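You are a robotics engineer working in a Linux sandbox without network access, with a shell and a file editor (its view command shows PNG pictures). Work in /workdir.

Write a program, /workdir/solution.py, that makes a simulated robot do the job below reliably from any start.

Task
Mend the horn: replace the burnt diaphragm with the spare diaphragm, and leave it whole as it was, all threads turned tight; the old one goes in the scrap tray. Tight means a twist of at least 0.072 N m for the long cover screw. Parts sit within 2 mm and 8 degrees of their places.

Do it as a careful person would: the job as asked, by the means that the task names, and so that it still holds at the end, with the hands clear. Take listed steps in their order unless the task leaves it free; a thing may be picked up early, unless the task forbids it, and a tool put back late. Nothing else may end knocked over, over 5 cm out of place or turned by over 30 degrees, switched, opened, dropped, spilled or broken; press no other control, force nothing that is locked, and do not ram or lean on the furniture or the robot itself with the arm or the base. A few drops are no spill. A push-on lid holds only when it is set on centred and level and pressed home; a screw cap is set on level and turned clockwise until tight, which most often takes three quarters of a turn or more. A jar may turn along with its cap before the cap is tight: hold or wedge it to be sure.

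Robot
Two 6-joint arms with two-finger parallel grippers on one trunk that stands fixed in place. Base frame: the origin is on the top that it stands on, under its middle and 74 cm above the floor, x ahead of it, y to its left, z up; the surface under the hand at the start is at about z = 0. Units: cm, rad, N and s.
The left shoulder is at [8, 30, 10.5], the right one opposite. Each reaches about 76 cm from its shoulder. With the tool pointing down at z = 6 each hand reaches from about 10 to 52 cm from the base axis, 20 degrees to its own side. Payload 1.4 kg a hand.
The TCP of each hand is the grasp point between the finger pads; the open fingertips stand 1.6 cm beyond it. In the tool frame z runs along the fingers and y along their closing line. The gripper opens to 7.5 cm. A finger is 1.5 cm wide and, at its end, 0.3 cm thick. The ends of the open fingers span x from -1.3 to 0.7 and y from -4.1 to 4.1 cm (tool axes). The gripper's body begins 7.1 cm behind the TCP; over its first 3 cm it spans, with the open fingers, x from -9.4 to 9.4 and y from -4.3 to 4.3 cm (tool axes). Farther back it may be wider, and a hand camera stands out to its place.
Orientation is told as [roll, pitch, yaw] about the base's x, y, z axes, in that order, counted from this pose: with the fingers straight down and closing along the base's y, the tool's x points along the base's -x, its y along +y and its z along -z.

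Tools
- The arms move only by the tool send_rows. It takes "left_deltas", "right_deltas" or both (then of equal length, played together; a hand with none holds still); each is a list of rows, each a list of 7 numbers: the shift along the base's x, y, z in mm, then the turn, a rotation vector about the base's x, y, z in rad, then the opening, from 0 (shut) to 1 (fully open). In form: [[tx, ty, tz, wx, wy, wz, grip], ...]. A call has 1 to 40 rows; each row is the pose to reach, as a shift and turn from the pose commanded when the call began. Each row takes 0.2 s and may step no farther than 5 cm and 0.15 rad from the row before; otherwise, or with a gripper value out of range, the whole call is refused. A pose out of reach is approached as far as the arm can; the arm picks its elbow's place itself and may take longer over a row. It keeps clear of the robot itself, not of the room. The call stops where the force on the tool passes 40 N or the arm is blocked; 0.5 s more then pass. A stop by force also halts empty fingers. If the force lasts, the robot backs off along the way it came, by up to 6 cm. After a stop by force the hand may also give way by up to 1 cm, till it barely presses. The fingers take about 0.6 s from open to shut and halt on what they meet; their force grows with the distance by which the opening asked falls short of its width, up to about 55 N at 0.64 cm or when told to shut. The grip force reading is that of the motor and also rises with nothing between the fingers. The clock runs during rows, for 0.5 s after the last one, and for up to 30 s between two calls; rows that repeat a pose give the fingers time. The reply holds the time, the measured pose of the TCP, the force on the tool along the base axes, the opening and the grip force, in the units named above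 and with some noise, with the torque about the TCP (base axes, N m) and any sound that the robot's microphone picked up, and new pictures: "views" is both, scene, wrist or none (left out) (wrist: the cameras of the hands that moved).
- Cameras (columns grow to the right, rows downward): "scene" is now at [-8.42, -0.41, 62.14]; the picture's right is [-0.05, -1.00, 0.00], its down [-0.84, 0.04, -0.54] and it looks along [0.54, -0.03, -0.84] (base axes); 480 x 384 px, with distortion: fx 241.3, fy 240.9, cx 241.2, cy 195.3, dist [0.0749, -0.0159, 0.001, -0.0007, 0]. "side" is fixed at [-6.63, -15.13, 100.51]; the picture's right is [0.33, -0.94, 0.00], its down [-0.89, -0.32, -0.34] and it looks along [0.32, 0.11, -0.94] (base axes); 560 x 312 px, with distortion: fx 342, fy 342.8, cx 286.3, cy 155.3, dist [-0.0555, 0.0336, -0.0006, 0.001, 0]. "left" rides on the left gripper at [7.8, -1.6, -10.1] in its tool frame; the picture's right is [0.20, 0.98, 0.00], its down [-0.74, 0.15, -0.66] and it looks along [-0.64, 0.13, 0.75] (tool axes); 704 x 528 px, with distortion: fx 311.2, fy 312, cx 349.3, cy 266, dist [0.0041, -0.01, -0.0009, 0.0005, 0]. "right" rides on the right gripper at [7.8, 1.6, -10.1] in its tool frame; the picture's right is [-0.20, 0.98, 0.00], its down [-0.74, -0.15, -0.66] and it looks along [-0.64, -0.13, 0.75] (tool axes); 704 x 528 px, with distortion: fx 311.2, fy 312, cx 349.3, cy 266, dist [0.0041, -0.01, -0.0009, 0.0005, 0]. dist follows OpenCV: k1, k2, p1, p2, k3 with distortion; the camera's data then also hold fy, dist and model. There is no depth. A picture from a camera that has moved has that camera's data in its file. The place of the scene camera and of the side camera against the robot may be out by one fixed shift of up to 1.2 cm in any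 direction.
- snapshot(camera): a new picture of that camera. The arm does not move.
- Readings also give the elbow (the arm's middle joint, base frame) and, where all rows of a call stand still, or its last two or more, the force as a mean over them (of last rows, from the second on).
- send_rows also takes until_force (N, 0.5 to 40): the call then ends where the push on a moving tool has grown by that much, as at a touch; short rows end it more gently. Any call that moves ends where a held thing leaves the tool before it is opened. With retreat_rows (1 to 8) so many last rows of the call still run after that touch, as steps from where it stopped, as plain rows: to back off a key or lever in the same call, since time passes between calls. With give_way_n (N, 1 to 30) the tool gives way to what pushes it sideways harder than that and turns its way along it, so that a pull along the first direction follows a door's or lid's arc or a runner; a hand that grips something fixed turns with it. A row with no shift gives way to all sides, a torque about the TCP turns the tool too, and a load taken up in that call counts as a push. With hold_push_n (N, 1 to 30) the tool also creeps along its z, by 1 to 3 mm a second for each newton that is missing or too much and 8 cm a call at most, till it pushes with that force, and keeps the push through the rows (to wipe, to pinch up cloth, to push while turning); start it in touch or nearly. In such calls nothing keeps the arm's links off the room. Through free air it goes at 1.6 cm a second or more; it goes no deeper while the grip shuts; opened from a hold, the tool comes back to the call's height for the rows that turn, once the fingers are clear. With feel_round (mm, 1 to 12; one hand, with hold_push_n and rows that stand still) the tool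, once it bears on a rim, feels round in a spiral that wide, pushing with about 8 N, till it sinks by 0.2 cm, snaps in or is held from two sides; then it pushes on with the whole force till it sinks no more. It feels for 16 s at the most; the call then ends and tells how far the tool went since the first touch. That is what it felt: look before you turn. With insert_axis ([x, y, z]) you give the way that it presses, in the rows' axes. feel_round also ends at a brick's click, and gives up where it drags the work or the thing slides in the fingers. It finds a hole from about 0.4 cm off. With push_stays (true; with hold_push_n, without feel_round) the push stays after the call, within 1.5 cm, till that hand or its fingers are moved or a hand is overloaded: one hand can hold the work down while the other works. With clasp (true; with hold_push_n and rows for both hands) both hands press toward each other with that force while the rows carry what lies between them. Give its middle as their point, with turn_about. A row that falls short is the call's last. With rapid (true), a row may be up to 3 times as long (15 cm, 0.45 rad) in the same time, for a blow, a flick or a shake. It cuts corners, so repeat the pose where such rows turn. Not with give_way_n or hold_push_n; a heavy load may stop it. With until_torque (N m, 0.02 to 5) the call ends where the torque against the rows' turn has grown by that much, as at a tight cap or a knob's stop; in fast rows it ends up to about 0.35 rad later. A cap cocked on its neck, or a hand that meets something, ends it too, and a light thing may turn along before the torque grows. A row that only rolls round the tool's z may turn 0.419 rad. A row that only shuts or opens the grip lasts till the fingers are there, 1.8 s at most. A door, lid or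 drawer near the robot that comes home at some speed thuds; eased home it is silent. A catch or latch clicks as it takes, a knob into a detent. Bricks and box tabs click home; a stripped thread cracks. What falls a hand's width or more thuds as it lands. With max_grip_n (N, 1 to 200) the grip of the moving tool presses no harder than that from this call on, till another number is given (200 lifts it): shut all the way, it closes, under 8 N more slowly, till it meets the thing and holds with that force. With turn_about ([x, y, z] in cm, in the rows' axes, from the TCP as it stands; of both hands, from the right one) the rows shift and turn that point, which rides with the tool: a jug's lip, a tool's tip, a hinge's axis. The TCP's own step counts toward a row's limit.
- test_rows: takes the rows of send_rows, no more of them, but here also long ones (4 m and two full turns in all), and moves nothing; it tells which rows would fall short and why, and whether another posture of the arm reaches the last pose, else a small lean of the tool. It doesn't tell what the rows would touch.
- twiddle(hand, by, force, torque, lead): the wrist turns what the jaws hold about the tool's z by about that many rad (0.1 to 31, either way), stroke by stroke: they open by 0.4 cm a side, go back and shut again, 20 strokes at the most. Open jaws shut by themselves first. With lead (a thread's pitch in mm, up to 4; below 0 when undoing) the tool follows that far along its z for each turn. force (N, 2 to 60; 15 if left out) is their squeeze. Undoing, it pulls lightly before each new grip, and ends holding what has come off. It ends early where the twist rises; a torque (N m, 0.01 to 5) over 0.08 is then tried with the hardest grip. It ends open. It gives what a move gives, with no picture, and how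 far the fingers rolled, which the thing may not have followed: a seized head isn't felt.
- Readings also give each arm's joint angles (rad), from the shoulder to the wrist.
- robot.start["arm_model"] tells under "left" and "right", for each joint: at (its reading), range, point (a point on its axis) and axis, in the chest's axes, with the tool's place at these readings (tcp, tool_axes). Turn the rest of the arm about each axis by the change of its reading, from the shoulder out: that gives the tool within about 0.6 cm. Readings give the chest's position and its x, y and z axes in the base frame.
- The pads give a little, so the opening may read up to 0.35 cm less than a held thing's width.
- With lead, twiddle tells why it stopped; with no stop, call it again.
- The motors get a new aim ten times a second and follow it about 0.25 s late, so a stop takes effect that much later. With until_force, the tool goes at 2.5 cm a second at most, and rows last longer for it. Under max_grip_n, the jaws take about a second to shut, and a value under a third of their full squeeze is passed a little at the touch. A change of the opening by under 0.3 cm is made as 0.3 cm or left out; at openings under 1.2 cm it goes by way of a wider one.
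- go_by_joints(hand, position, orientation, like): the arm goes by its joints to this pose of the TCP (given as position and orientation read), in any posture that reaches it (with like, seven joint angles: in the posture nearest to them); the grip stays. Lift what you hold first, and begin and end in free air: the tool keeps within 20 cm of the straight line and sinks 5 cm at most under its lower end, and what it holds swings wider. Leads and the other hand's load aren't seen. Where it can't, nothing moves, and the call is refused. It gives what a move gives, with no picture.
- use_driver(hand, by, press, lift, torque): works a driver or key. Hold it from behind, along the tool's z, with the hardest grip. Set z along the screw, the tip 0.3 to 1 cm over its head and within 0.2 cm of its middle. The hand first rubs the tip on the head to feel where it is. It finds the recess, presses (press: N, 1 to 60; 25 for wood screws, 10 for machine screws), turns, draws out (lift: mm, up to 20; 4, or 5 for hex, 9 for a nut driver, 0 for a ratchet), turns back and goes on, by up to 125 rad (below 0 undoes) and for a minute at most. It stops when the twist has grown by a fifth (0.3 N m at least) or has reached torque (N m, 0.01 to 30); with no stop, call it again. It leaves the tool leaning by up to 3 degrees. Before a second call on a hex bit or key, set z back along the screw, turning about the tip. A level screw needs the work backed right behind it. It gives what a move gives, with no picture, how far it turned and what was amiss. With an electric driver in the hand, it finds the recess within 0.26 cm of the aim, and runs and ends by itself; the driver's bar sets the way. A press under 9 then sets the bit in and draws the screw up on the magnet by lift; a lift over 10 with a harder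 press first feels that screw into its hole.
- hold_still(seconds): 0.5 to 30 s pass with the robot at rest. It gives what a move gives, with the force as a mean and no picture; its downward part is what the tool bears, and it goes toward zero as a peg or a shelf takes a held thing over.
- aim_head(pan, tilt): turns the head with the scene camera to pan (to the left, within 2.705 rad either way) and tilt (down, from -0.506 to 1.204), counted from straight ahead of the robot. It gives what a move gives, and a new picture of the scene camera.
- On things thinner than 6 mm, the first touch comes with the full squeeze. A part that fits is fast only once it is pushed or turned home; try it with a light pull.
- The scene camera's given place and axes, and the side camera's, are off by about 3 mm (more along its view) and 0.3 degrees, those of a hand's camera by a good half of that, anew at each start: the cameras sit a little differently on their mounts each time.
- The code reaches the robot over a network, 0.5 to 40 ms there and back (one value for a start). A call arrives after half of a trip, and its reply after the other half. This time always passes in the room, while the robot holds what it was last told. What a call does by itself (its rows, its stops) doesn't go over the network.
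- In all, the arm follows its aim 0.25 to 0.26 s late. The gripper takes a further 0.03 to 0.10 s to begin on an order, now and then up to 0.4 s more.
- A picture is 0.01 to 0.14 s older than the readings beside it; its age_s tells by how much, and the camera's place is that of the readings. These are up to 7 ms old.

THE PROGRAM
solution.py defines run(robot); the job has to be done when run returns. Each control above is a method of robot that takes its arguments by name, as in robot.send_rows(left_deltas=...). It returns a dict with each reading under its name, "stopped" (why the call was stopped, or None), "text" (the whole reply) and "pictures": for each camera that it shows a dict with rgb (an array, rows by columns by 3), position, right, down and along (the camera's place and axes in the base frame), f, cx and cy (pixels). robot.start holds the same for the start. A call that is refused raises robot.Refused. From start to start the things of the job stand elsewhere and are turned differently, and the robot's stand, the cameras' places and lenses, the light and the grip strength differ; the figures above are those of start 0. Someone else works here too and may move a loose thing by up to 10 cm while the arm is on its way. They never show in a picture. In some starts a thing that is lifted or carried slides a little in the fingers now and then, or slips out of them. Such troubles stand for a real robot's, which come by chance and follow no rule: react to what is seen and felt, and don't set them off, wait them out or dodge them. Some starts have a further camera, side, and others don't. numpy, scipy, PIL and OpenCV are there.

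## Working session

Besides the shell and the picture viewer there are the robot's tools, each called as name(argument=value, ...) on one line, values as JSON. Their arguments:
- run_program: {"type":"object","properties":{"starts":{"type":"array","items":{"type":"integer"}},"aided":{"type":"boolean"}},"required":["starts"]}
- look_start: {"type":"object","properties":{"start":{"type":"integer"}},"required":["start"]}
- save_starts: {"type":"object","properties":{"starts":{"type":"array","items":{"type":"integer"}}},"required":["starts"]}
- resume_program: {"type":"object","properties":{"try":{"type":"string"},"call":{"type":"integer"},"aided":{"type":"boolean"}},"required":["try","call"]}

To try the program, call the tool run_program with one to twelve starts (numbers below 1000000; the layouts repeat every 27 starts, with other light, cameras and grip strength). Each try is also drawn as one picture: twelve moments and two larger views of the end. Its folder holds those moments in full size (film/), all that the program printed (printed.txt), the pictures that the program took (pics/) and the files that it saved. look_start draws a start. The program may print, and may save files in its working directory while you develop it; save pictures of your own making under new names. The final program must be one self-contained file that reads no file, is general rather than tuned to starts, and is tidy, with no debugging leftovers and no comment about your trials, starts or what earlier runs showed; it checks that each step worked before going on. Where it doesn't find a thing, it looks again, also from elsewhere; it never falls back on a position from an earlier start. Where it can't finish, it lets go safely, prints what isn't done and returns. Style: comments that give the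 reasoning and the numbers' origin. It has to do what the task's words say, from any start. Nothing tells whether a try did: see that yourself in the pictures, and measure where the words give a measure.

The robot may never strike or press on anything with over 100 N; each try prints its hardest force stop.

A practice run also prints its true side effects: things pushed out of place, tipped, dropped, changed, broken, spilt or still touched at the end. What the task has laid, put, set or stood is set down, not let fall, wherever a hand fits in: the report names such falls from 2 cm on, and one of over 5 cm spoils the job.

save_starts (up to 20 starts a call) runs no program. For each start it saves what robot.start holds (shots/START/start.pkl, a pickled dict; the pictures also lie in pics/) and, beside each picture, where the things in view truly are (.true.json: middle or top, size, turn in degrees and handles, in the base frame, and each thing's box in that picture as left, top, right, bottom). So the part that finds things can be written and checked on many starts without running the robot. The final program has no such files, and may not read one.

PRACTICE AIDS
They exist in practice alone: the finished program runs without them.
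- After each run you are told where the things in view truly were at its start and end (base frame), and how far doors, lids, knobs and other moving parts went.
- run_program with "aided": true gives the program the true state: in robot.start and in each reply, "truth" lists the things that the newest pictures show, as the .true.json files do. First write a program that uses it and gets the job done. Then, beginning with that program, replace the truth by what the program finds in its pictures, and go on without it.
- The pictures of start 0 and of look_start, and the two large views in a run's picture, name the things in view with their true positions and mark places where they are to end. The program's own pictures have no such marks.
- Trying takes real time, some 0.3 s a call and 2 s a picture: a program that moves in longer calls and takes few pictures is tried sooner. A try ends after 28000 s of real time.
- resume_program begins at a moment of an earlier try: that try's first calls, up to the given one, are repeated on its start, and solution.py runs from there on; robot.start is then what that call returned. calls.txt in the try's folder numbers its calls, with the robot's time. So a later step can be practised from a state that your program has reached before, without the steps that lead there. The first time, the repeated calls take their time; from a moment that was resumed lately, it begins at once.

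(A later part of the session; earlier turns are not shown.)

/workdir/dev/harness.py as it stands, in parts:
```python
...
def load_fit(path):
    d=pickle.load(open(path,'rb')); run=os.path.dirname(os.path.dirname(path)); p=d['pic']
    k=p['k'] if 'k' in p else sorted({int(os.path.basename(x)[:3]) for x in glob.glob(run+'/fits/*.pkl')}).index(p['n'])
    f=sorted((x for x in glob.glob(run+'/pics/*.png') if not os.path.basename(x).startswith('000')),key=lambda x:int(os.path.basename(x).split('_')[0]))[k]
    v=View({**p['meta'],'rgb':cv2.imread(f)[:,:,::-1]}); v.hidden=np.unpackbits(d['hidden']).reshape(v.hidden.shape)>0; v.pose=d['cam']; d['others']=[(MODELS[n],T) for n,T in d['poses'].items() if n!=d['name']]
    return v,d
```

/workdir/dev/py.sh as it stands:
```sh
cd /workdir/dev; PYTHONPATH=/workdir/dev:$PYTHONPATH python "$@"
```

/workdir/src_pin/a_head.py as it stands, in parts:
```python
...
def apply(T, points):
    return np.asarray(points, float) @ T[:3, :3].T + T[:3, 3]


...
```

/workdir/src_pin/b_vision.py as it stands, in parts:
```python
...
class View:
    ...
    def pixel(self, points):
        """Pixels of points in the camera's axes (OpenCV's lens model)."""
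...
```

```bash
cd /workdir && cat src/b_*.py
```

```text
# ---------------------------------------------------------------- pictures

class View:
    """One picture with its lens. Colours are kept as (brightness, blueness, redness)."""

    def __init__(self, picture):
        self.focal = np.array([picture['f'], picture.get('fy', picture['f'])])
        self.centre = np.array([picture['cx'], picture['cy']])
        self.dist = np.array(picture.get('dist', np.zeros(5)), float)
        u, _, vt = np.linalg.svd(np.array([picture[k] for k in ('right', 'down', 'along')], float).T)
        self.pose = frame(u @ vt, picture['position'])
        # Most of the brighter pixels are table; scaling them to its colour evens out light and cast.
        pixels = picture['rgb'][::4, ::4].reshape(-1, 3)
        bright = pixels[np.argsort(pixels.sum(1))[len(pixels) * 6 // 10:len(pixels) * 9 // 10]]
        self.rgb = (picture['rgb'] * ([170, 163, 135] / np.median(bright, axis=0))).astype(np.float32)
        r, g, b = np.moveaxis(self.rgb, 2, 0)
        self.colour = cv2.GaussianBlur(np.dstack([.3 * r + .5 * g + .2 * b, b - (r + g) / 2, r - g]), (0, 0), .7)
        self.light = cv2.blur(self.colour[..., 0], (9, 9))
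        self.hidden = np.zeros(r.shape, bool)
        self.gauged = []        # the arms whose pose this picture has confirmed so far

    def pixel(self, points):
        """Pixels of points in the camera's axes (OpenCV's lens model)."""
        a, b = np.moveaxis(points[..., :2] / np.maximum(points[..., 2:], .1), -1, 0)
        k1, k2, p1, p2, k3 = self.dist
        r2 = np.minimum(a * a + b * b, 3.)
        k = 1 + r2 * (k1 + r2 * (k2 + r2 * k3))
        return np.stack([a * k + 2 * p1 * a * b + p2 * (r2 + 2 * a * a),
                         b * k + p1 * (r2 + 2 * b * b) + 2 * p2 * a * b], -1) * self.focal + self.centre

    def ray(self, pixels):
        pixels = np.asarray(pixels, float)
        ray = np.concatenate([(pixels - self.centre) / self.focal, np.ones_like(pixels[..., :1])], -1)
        for _ in range(6):
            ray[..., :2] += (pixels - self.pixel(ray)) / self.focal
        return ray

    def shows(self, pixels, border=4):
        rows, columns = self.hidden.shape
        u, v = np.round(pixels).astype(int).T
        inside = (u >= border) & (v >= border) & (u < columns - border) & (v < rows - border)
        return inside & ~self.hidden[v.clip(0, rows - 1), u.clip(0, columns - 1)]

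    def sample(self, pixels):
        pixels = pixels.astype(np.float32)
        return cv2.remap(self.colour, pixels[..., 0], pixels[..., 1], cv2.INTER_LINEAR,
                         borderMode=cv2.BORDER_REPLICATE)


# Mean and spread of each material's (brightness, blueness, redness), read off the pictures.
MATERIALS = {
    'table': ((150, -30, 6), (40, 11, 4)), 'black': ((30, -2, 0), (12, 5, 4)),
    'steel': ((115, -15, 3), (40, 22, 6)), 'chrome': ((120, -8, 0), (60, 12, 6)),
    'bright': ((145, -20, 3), (35, 12, 6)), 'gold': ((95, -45, 10), (50, 20, 10)),
    'blue': ((62, 46, -20), (22, 14, 9)), 'red': ((85, -50, 100), (30, 20, 25)),
    'wood': ((115, -56, 28), (30, 12, 6)), 'yellow': ((130, -125, 40), (30, 25, 15)),
    'green': ((65, -15, -46), (22, 12, 14)), 'pink': ((155, -26, 50), (35, 12, 12))}
MEAN, SPREAD = np.array(list(MATERIALS.values()), float).transpose(1, 0, 2)
BLACK, STEEL, SHINY, BLUE = (list(MATERIALS).index(name) for name in ('black', 'steel', 'bright', 'blue'))
COLOURED = [BLACK, *range(BLUE, len(MATERIALS))]


def labels(view):
    """The material that each pixel looks most like. Shade changes the brightness but hardly the hue."""
    hue, hues = (colour[..., 1:] / (colour[..., :1] + 15) * [1, 1.5] for colour in (view.colour, MEAN))
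    label = ((hue[:, :, None] - hues) ** 2).sum(3).argmin(2)
    plain = label < BLUE
    label[plain] = np.where(view.colour[plain, 0] < 100, BLACK, 0)
    return label


def line_points(a, b, step):
    """Points along a line, each with the line's direction: rows of six."""
    length = np.linalg.norm(b - a)
    shares = np.linspace(0, 1, int(length / step) + 3)[1:-1, None]
    return np.c_[a + shares * (b - a), 0 * shares + (b - a) / length]


def grazing(eye, centre, radius):
    """The two directions from a circle's centre to where lines from eye touch it."""
    away = eye - centre
    swing = np.arccos(min(1, radius / np.linalg.norm(away)))
    return [np.array([np.cos(a), np.sin(a)]) for a in np.arctan2(away[1], away[0]) + np.array([swing, -swing])]


def slab(eye, rays, low, high):
    a, b = (low - eye) / rays, (high - eye) / rays
    return np.minimum(a, b), np.maximum(a, b)


class Box:
    """A box between x, y and z limits whose edges are rounded by fillet.

    Outline points lie step apart and keep trim away from the corners; with step 0 it only hides things.
    """

    def __init__(self, material, x, y, z, fillet=0., trim=0., step=.3):
        self.material = list(MATERIALS).index(material)
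        limits = np.array([(-e, e) if np.isscalar(e) else e for e in (x, y, z)], float)
        self.middle, self.core = limits.mean(1), np.ptp(limits, axis=1) / 2 - fillet
        self.fillet, self.trim, self.step = fillet, trim, step
        self.faces = np.eye(3)
        if fillet:
            slants = [[np.cos(a), np.sin(a), 0] for a in np.pi / 8 * np.array([1, 2, 3, 5, 6, 7])]
            self.faces = np.vstack([self.faces] + [np.roll(slants, k, axis=1) for k in range(3)])

    def hit(self, eye, rays):
        """How far along each ray it is met; inf where it is missed."""
        half = abs(self.faces) @ self.core + self.fillet
        enter, leave = slab(self.faces @ (eye - self.middle), rays @ self.faces.T, -half, half)
        enter, leave = enter.max(1), leave.min(1)
        return np.where((enter < leave) & (enter > 0), enter, np.inf)

    def outline(self, eye):
        parts = [np.zeros((0, 6))]
        for k, signs in itertools.product(range(3 if self.step else 0), itertools.product((1, -1), repeat=2)):
            others = [(k + 1) % 3, (k + 2) % 3]
            corner = self.core[others] * signs
            outs = grazing((eye - self.middle)[others], corner, self.fillet) if self.fillet else [np.zeros(2)]
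            for out in outs:
                if (out * signs >= 0).all() and self.core[k] > self.trim:
                    a, b = [np.roll([end * (self.core[k] - self.trim), *(corner + self.fillet * out)], k)
                            for end in (-1, 1)]
                    parts.append(line_points(self.middle + a, self.middle + b, self.step))
        return np.vstack(parts)

    def distance(self, points):
        beyond = abs(points - self.middle) - self.core
        return np.linalg.norm(np.maximum(beyond, 0), axis=1) + np.minimum(beyond.max(1), 0) - self.fillet

    def corners(self):
        return self.middle + (self.core + self.fillet) * list(itertools.product((1, -1), repeat=3))


class Drum:
    """An upright cylinder, or with a bore a tube.

    edges names those that show as sharp lines: top, bottom, sides, inner top (i), inner bottom (j).
    """

    def __init__(self, material, radius, z, at=(0, 0), bore=0., edges='tbs', step=.3):
        self.material = list(MATERIALS).index(material)
        self.radius, self.z, self.at = radius, z, np.array(at, float)
        self.bore, self.edges, self.step = bore, edges, step

    def hit(self, eye, rays):
        def within(radius):
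            o, d = eye[:2] - self.at, rays[:, :2]
            a, b = (d * d).sum(1), d @ o
            root = b * b - a * (o @ o - radius ** 2)
            half = np.sqrt(np.maximum(root, 0))
            return np.where(root > 0, (-b - half) / a, np.inf), np.where(root > 0, (half - b) / a, -np.inf)

        (a, b), (c, d) = slab(eye[2], rays[:, 2], *self.z), within(self.radius)
        enter, leave = np.maximum(a, c), np.minimum(b, d)
        if self.bore:
            a, b = within(self.bore)
            enter = np.where((enter > a) & (enter < b), b, enter)
        return np.where((enter < leave) & (enter > 0), enter, np.inf)

    def outline(self, eye):
        parts, (low, high) = [np.zeros((0, 6))], self.z
        for name, radius, z in (('t', self.radius, high), ('b', self.radius, low),
                                ('i', self.bore, high), ('j', self.bore, low)):
            if name in self.edges:
                c, s = circle(1, max(16, int(2 * np.pi * radius / self.step))).T
                parts.append(np.c_[self.at + radius * np.c_[c, s], 0 * c + z, -s, c, 0 * c])
        for out in grazing(eye[:2], self.at, self.radius) if 's' in self.edges else []:
            foot = self.at + self.radius * out
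            parts.append(line_points(np.r_[foot, low], np.r_[foot, high], self.step))
        return np.vstack(parts)

    def distance(self, points):
        beyond = np.c_[np.linalg.norm(points[:, :2] - self.at, axis=1) - self.radius,
                       np.maximum(self.z[0] - points[:, 2], points[:, 2] - self.z[1])]
        return np.linalg.norm(np.maximum(beyond, 0), axis=1) + np.minimum(beyond.max(1), 0)

    def corners(self):
        rim = self.at + circle(self.radius, 8 if self.radius > 1 else 3)
        return np.array([[x, y, z] for x, y in rim for z in self.z])


class Rod(Drum):
    """A thin shiny drum. It mirrors the room, so it is found by its width and not by its colour."""

    def __init__(self, radius, z):
        super().__init__('chrome', radius, z, edges='')


def cast(scene, rays):
    """Depth and material of the first solid on each ray; scene lists (solids, their pose in the camera)."""
    depth, material = np.full(len(rays), np.inf), np.zeros(len(rays), int)
    for solids, T in scene:
        eye, local = inv(T)[:3, 3], rays @ T[:3, :3] + 1e-9
        for solid in solids:
            reach = solid.hit(eye, local)
            material[reach < depth] = solid.material
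            depth = np.minimum(depth, reach)
    return depth, material


class Edges:
    """The points of a model's outline that are in sight and have a change of colour across them."""

    def __init__(self, view, solids, T, others=()):
        rows = np.vstack([s.outline(inv(T)[:3, 3]) for s in solids])
        seen = apply(T, rows[:, :3])
        rows = rows[(seen[:, 2] > 2) & view.shows(view.pixel(seen))]
        seen = apply(T, rows[:, :3])
        pixels = view.pixel(seen)
        along = view.pixel(apply(T, rows[:, :3] + .01 * rows[:, 3:])) - pixels
        normals = np.c_[-along[:, 1], along[:, 0]] / (np.linalg.norm(along, axis=1, keepdims=True) + 1e-9)
        # Rays 0.4 and 2 px to either side tell whether the edge is hidden, and what lies beside it.
        rays, across = seen / seen[:, 2:], np.c_[normals / view.focal, np.zeros(len(rows))]
        depth, material = cast([(solids, T), *others], np.vstack([rays + k * across for k in (.4, -.4, 2, -2)]))
        depth, material = depth.reshape(4, -1)[:2], material.reshape(4, -1)
        keep = (depth.max(0) > seen[:, 2] - .15) & (depth.min(0) > seen[:, 2] - .6)
        keep &= (material[0] == material[2]) & (material[1] == material[3])
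        # The steel plate mirrors what stands on it, so no edge shows at the foot of that.
        keep &= ~((material[:2] == STEEL).any(0) & (rows[:, 2] < .3))
        shiny = keep & np.isin(material[:2], (SHINY, BLUE)).any(0)
        step = MEAN[material[0]] - MEAN[material[1]]
        weights = step / (SPREAD[material[0]] ** 2 + SPREAD[material[1]] ** 2)
        contrast = (weights * step).sum(1)
        keep = keep & (contrast > 2) | shiny
        self.points, self.pixels, self.normals = rows[keep, :3], pixels[keep], normals[keep]
        # The expected step scores 1; in shade, where all steps are smaller, they count for more.
        expected = (MEAN[material[0], 0] + MEAN[material[1], 0])[keep] / 2
        light = view.light[tuple(np.round(self.pixels).astype(int).T[::-1])]
        gain = np.clip((expected + 25) / (light + 25), .8, 1.7)
        self.weights = weights[keep] * (gain / (contrast[keep] + 1e-9))[:, None]
        # Bright metal may be lighter or darker than what is beside it: a step either way will do.
        self.shiny = shiny[keep]
        self.weights[self.shiny] = np.outer(5 / (light[self.shiny] + 25), [1, .5, 0])


def match(view, pixels, normals, weights, reach, either=False):
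    """For each point the nearby picture edge along its normal, and how much it is trusted (0 to 1)."""
    offsets = np.arange(-reach, reach + .01, .5)
    across, along = normals[:, None], np.c_[normals[:, 1], -normals[:, 0]][:, None]
    at = pixels[:, None] + offsets[:, None] * across
    step = sum(view.sample(at + k * along + 1.2 * across) - view.sample(at + k * along - 1.2 * across)
               for k in (-1.5, 0, 1.5)) / 3
    step *= weights[:, None]
    strength = np.where(np.reshape(either, (-1, 1)), np.linalg.norm(step, axis=2), step.sum(2))
    before, here, after = strength[:, :-2], strength[:, 1:-1], strength[:, 2:]
    score = np.where((here >= before) & (here > after),
                     np.minimum(here, .6) * (1 - .5 * (offsets[1:-1] / reach) ** 2), -1)
    best = np.arange(len(pixels)), score.argmax(1)
    bend = np.minimum(before[best] - 2 * here[best] + after[best], -1e-6)
    offset = offsets[1:-1][best[1]] + .25 * (before[best] - after[best]) / bend
    trust = np.where(score[best] > 0, np.clip((here[best] - .1) / .3, 0, 1), 0)
    return pixels + np.where(trust > 0, offset, 0)[:, None] * normals, trust


def match_rod(view, rod, T, others, reach):
    """Points on a rod's axis, their normals and places in the picture, and how much these are trusted."""
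    points = np.outer(np.arange(*rod.z, .2)[1:], UP)
    seen = apply(T, points)
    pixels = view.pixel(seen)
    along = (pixels[-1] - pixels[0]) / np.linalg.norm(pixels[-1] - pixels[0])
    normal = np.array([-along[1], along[0]])
    half = np.linalg.norm(view.pixel(seen + rod.radius * np.cross(T[:3, 2], seen) /
                                     np.linalg.norm(np.cross(T[:3, 2], seen), axis=1, keepdims=True)) - pixels, axis=1)
    offsets, across = np.arange(-reach, reach + .01, .25), np.arange(-reach - 12, reach + 12, .5)
    at = pixels[:, None] + across[:, None] * normal
    change = sum(view.sample(at + k * along + .5 * normal) - view.sample(at + k * along - .5 * normal)
                 for k in (-2, 0, 2)) / 3
    # The rod is a band in which the colour keeps changing, with calm on both sides; blur widens it by 1.5 px.
    busy = 1 - np.exp(-((change * [1, 1.5, 2]) ** 2).sum(2) / 4 ** 2)
    beyond = abs(across - offsets[:, None]) - half[:, None, None] - 1.5
    score = (busy[:, None] * -np.sin(np.pi * np.clip(beyond / 4, -1, 1))).sum(2)
    free = view.shows(pixels - 5 * normal) & view.shows(pixels + 5 * normal)
    free &= cast(others, seen / seen[:, 2:])[0] > seen[:, 2]
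    score = cv2.blur(score * free[:, None], (1, 11))
    trust = np.clip(score.max(1) / 3, 0, 1) * free
    return points, np.tile(normal, (len(points), 1)), pixels + offsets[score.argmax(1), None] * normal, trust


def best_shift(view, edges, reach, sharp):
    """The shift in the picture, of up to reach pixels, at which the whole outline fits best.

    If sharp, only sharp edges count, and not the soft shadows that lie round everything.
    """
    smooth, stride = cv2.GaussianBlur(view.colour, (0, 0), 1.8), 1 if sharp else 2
    picture = 1.5 * (view.colour - smooth) if sharp else smooth
    slopes = [cv2.Sobel(picture, -1, dx, 1 - dx) * .6 * ~view.hidden[..., None] for dx in (1, 0)]
    gx, gy = [np.pad(g, ((reach, reach), (reach, reach), (0, 0))) for g in slopes]
    some = slice(None, None, max(1, len(edges.pixels) // 200))
    score = 0
    for (u, v), (nx, ny), w, either in zip(np.round(edges.pixels[some]).astype(int), edges.normals[some],
                                           edges.weights[some], edges.shiny[some]):
        window = np.s_[v:v + 2 * reach + 1:stride, u:u + 2 * reach + 1:stride]
        step = (gx[window] * nx + gy[window] * ny) * w
        score = score + np.clip(np.linalg.norm(step, axis=2) if either else step.sum(2), -.15, .45)
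    row, column = np.unravel_index(score.argmax(), score.shape)
    return stride * np.array([column, row]) - reach


def pixel_slopes(view, T, points, normals):
    """How far each point moves along its normal in the picture for each of the six nudges of T."""
    seen = apply(T, points)
    base = view.pixel(seen)
    g = np.stack([((view.pixel(seen + 1e-3 * axis) - base) * normals).sum(1) * 1e3 for axis in T[:3, :3].T], 1)
    return base, np.c_[g, np.cross(points, g)]


class Fit:
    """The pose of a model in the camera that puts its outline on the picture's edges.

    guess and doubt (its covariance) are what is known beforehand. share is the part of the outline
    that ends within a pixel of an edge, count the number of such points.
    """
    # Neighbouring points err alike, so each counts as a measurement good to 0.8 px only.
    NOISE = .8

    def __init__(self, view, solids, guess, doubt, others=(), start=None):
        self.pose, self.prior, self.doubt = guess if start is None else start, doubt, doubt
        self.share, self.count, self.needed = 0., 0, .45
        known = np.linalg.inv(doubt)
        edges = Edges(view, solids, self.pose, others)
        if len(edges.points) < 12:
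            return
        _, J = pixel_slopes(view, self.pose, edges.points, edges.normals)
        unsure = 3 * np.sqrt(((J @ doubt) * J).sum(1).max())
        # In the wrong place up to 0.4 of an outline meets edges by chance, and more if it may roam.
        # But the ring mirrors the table and the burnt diaphragm is black on black: they show only half of theirs.
        self.needed = np.interp(unsure, (10, 30), (.45, .56)) * (.72 if solids in (RING, BURNT) else 1)
        for reach, sharp in ((70, False), (14, True)) if unsure > 9 and start is None else ():
            edges = Edges(view, solids, self.pose, others)
            if len(edges.points) < 12:
                return
            _, J = pixel_slopes(view, self.pose, edges.points, edges.normals)
            wanted = edges.normals @ best_shift(view, edges, int(min(unsure, reach)), sharp)
            self.pose = nudge(self.pose, np.linalg.solve(
                J.T @ J / 50 + known, J.T @ wanted / 50 + known @ gap(self.pose, guess)))
        for reach in (9, 7, 5, 4, 3, 2.5, 2.5)[0 if unsure > 5 else 2:]:
            edges = Edges(view, solids, self.pose, others)
            if len(edges.points) < 12:
                return
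            matches = match(view, edges.pixels, edges.normals, edges.weights, reach, edges.shiny)
            found = [(edges.points, edges.normals, *matches)]
            found += [match_rod(view, solid, self.pose, others, reach) for solid in solids if isinstance(solid, Rod)]
            points, normals, aims, trust = (np.concatenate(part) for part in zip(*found))
            for _ in range(3):
                pixels, J = pixel_slopes(view, self.pose, points, normals)
                miss = ((aims - pixels) * normals).sum(1)
                weight = trust / (1 + (4 * miss / reach) ** 2) ** 2 / (self.NOISE * reach / 2.5) ** 2
                info = J.T @ (J * weight[:, None]) + known
                self.pose = nudge(self.pose, np.linalg.solve(
                    info, J.T @ (weight * miss) + known @ gap(self.pose, guess)))
        self.good, self.points = (trust > .3) & (abs(miss) < 1), points
        self.doubt, self.count = np.linalg.inv(info), int(self.good.sum())
        self.share = self.good[:len(edges.points)].mean()

    def sound(self):
        return self.share > self.needed and self.count >= 18


def tab_turn(view, solids, T, others):
    """By how much a part fitted at T is turned wrong; 0 unless its tabs or lugs clearly fit better elsewhere.

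    Its round outline fits at any turn, and a fit may lay one side of a tab on the other side.
    """
    turns, scores = np.radians(np.arange(-30, 31, 1.5)) * (2 if solids is COVER else 1), []
    for turn in turns:
        edges = Edges(view, solids, T @ turned(turn), others)
        tabs = np.linalg.norm(edges.points[:, :2], axis=1) > solids[0].radius + .05
        if tabs.sum() < 3:
            scores.append(0)
            continue
        aims, trust = match(view, edges.pixels[tabs], edges.normals[tabs], edges.weights[tabs], 2, edges.shiny[tabs])
        scores.append(trust @ np.exp(-((aims - edges.pixels[tabs]) ** 2).sum(1) / 1.5) / (tabs.sum() + 10))
    here = np.max(scores, where=abs(turns) < .06, initial=.25)
    return turns[np.argmax(scores)] if max(scores) > 1.3 * here else 0


# The two fingers as a hand camera sees them: corners in the right tool's axes, y counted from the
# finger's inner face (measured from the pictures). The left hand is the mirror image.
FINGER_OUTLINES = (
    np.array([[-4.93, -.22, -3.15], [-.7, -.01, 1.66], [.49, -.06, 1.87], [.64, -.28, 1.74],
              [.65, -.75, -1.02], [.57, -2.36, -4.7], [.42, -2.49, -6.74]]),
    np.array([[.58, 2.5, -6.1], [.61, 2.5, -5.22], [.63, .74, -1.02], [.63, .26, 1.78],
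              [.39, .02, 2.05], [-1.08, -.04, 1.14], [-6.37, .3, -4.77]]))


def finger_outlines(mirror, width):
    return [(outline + [0, side * width / 2, 0]) * [1, mirror, 1] for side, outline in zip((-1, 1), FINGER_OUTLINES)]


def hide_gripper(view, mount, mirror, width):
    """Mark the part of a hand camera's picture that the gripper itself covers."""
    w = width / 2
    first, second = finger_outlines(mirror, width)
    slide = np.array([[.5, -2.5 - w, -6.7], [.6, 3.7 - w, -6.2], [-2, 3.7 - w, -6.2], [.6, 3.7 - w, -7.6],
                      [.5, -2.5 - w, -7.2]]) * [1, mirror, 1]
    root = np.array([[.6, 2.5 + w, -6.1], [-6, 3.2 + w, -5.5], [-8, 3.2 + w, -7.2], [-8, w, -7.2],
                     [.6, w, -6.1]]) * [1, mirror, 1]
    body = np.array([[x, y, z] for x, z in ((.7, -7.4), (-8, -7), (2, -12)) for y in (4.4, -4.4)])
    mask = np.zeros(view.hidden.shape, np.uint8)
    for corners in (first, second, slide, body, np.vstack([first[[0, 5, 6]], slide[:1]]),
                    np.vstack([second[[0, 6]], root])):
        pixels = view.pixel(apply(inv(mount), corners)).round().astype(np.int32)
        cv2.fillPoly(mask, [pixels if corners is first or corners is second else cv2.convexHull(pixels)], 1)
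    mask[470:, 150:560] = 1
    view.hidden = cv2.dilate(mask, cv2.getStructuringElement(cv2.MORPH_ELLIPSE, (11, 11))) > 0


def fit_mount(view, given, mirror, width):
    """Where the camera really sits in the tool's axes: a millimetre or two from the given place."""
    points, directions = [], []
    for outline in finger_outlines(mirror, width):
        for a, b in zip(outline, outline[1:]):
            length = np.linalg.norm(b - a)
            for share in np.linspace(0, 1, max(2, int(length / .15)) + 2)[1:-1]:
                if (a + share * (b - a))[0] > -3:
                    points.append(apply(inv(given), a + share * (b - a)))
                    directions.append(given[:3, :3].T @ (b - a) / length)
    points, directions = np.array(points), np.array(directions)
    T, known = np.eye(4), np.diag(np.r_[[.2] * 3, [.004] * 3] ** -2)
    for reach in (10, 8, 6, 4, 3, 2.5, 2.5):
        pixels = view.pixel(apply(T, points))
        along = view.pixel(apply(T, points + .01 * directions)) - pixels
        normals = mirror * np.c_[-along[:, 1], along[:, 0]] / np.linalg.norm(along, axis=1, keepdims=True)
        aims, trust = match(view, pixels, normals, np.tile([1 / 90, 0, 0], (len(points), 1)), reach)
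        for _ in range(3):
            pixels, J = pixel_slopes(view, T, points, normals)
            miss = ((aims - pixels) * normals).sum(1)
            weight = trust / (1 + (4 * miss / reach) ** 2) ** 2 / (reach / 2.5) ** 2
            T = nudge(T, np.linalg.solve(J.T @ (J * weight[:, None]) + known,
                                         J.T @ (weight * miss) + known @ gap(T, np.eye(4))))
    return given @ inv(T)


def patches(view, label, colour, height, areas):
    """The places, at that height, of the patches of that colour and size."""
    mask = (label == list(MATERIALS).index(colour)) & ~view.hidden
    _, _, stats, centres = cv2.connectedComponentsWithStats(mask.astype(np.uint8))
    rays = view.ray(centres[1:]) @ view.pose[:3, :3].T
    depths = (height - view.pose[2, 3]) / np.minimum(rays[:, 2], -1e-3)
    sizes = stats[1:, cv2.CC_STAT_AREA] * depths ** 2 / view.focal.prod()
    return (view.pose[:3, 3] + rays * depths[:, None])[(depths > 0) & (sizes > areas[0]) & (sizes < areas[1])]


def table_map(view, xs, ys, height):
    """The picture redrawn as a map at that height: its points, and their shade (nan if unseen) and redness."""
    grid = np.stack(np.meshgrid(xs, ys, height, indexing='ij'), -1)[:, :, 0]
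    seen = apply(inv(view.pose), grid)
    pixels = view.pixel(seen)
    shown = view.shows(pixels.reshape(-1, 2)).reshape(grid.shape[:2]) & (seen[..., 2] > 2)
    light, _, red = np.moveaxis(view.sample(pixels), 2, 0)
    return grid, np.where(shown, np.log(light + 20), np.nan), shown * red / (light + 20)


def table_end(view):
    """The y of the table's left end: the line beyond the arm's foot along which the picture darkens most."""
    ys = np.arange(41, 75, .5)
    shade = table_map(view, np.arange(20, 66), ys, 0)[1]
    steps = (shade[:, :-3] - shade[:, 3:]).clip(-.3, .3)
    return ys[np.argmax(np.nansum(steps, 0) / (np.isfinite(steps).sum(0) + 5))]


def dark_rings(view, radii, gleaming=False):
    """Poses, the likeliest first, at which the table shows a dark ring, turned by where it is reddest.

    It is sought at the height of a diaphragm's top. At one of the radii it has to be darker than
    what is round most of it and, if gleaming, than its middle.
    """
    step = .35
    grid, shade, red = table_map(view, np.arange(0, 62, step), np.arange(-62, 62, step), 1)

    def around(values, radius, count):
        return np.array([np.roll(values, cells, (0, 1)) for cells in circle(-radius / step, count).round().astype(int)])

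    ring = np.min([around(shade, radius, 12) for radius in radii], axis=0)
    score = np.quantile(np.nan_to_num(around(shade, max(radii) + 1.6, 12) - ring), .4, axis=0)
    if gleaming:
        score = np.minimum(score, np.median(np.nan_to_num(around(shade, .5, 4).max(0) - ring), axis=0))
    score = cv2.blur(score, (3, 3))
    peaks = np.argwhere((score > .15) & (score == cv2.dilate(score, np.ones((15, 15)))))
    redness = np.max([around(red, radius, 36) for radius in (2.7, 3.1, 3.5)], axis=0)
    return [upright(grid[i, j] - UP, np.radians(90 + 10 * redness[:, i, j].argmax()))
            for i, j in sorted(peaks, key=lambda peak: -score[tuple(peak)])]


def agreement(view, label, scene):
    """How much of the solids in scene has their colours in the picture, each colour counting alike."""
    corners = view.pixel(np.vstack([apply(T, solid.corners()) for solids, T in scene for solid in solids]))
    pixels = np.stack(np.meshgrid(*np.linspace(corners.min(0), corners.max(0), 40).T), -1).reshape(-1, 2)
    pixels = pixels[view.shows(pixels)]
    material = cast(scene, view.ray(pixels))[1]
    found = label[tuple(pixels.round().astype(int).T[::-1])]
    shares = [np.mean(found[material == k] == k) for k in COLOURED if (material == k).sum() > 5]
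    return np.mean(shares) if shares else 1.


def hide_spheres(view, spheres):
    """Mark the part of the picture that these spheres (base axes) cover, with 1 cm to spare."""
    mask, seen = np.zeros(view.hidden.shape, np.uint8), apply(inv(view.pose), spheres[:, :3])
    for point, pixel, radius in zip(seen, view.pixel(seen), spheres[:, 3] + 1):
        if point[2] > max(radius, .6 * np.linalg.norm(point[:2])):
            cv2.circle(mask, pixel.round().astype(int), int(view.focal[0] * radius / point[2]), 1, -1)
    view.hidden |= mask > 0
```

```bash
cd /workdir && cat > /tmp/x.py <<'E'
from harness import *
cases=[('087_start113',854),('087_start300',413),('087_start302',293),('087_start303',477),('087_start303',1307),('086_start307',298),('086_start303',None),('087_start305',None)]
rows=[]
for run,n in cases:
    if n is None: n=[json.loads(l) for l in open('/workdir/runs/%s/trials.jsonl'%run)][1]['call']
    v,d=load_fit('/workdir/runs/%s/fits/%03d_cover.pkl'%(run,n)); row=[]
    for b in BOLTS:
        P=apply(d['fit'],[*b,2.9]); u=v.pixel(P[None])[0]; s=311/P[2]*1.3
        M=np.array([[75/s,0,75-u[0]*75/s],[0,75/s,75-u[1]*75/s]]); row.append(cv2.warpAffine(np.ascontiguousarray(v.rgb[:,:,::-1]),M,(150,150),flags=cv2.INTER_CUBIC)[::-1,::-1])
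    rows.append(np.vstack(row))
cv2.imwrite('/workdir/v/a.png',np.hstack(rows).clip(0,255).astype(np.uint8))
E
bash dev/py.sh /tmp/x.py
```

```text
Traceback (most recent call last):
  File "/tmp/x.py", line 6, in <module>
    v,d=load_fit('/workdir/runs/%s/fits/%03d_cover.pkl'%(run,n)); row=[]
        ~~~~~~~~^^^^^^^^^^^^^^^^^^^^^^^^^^^^^^^^^^^^^^^^^^^^^^^^
  File "/workdir/dev/harness.py", line 138, in load_fit
    d=pickle.load(open(path,'rb')); run=os.path.dirname(os.path.dirname(path)); p=d['pic']
                  ~~~~^^^^^^^^^^^
FileNotFoundError: [Errno 2] No such file or directory: '/workdir/runs/086_start303/fits/252_cover.pkl'
```

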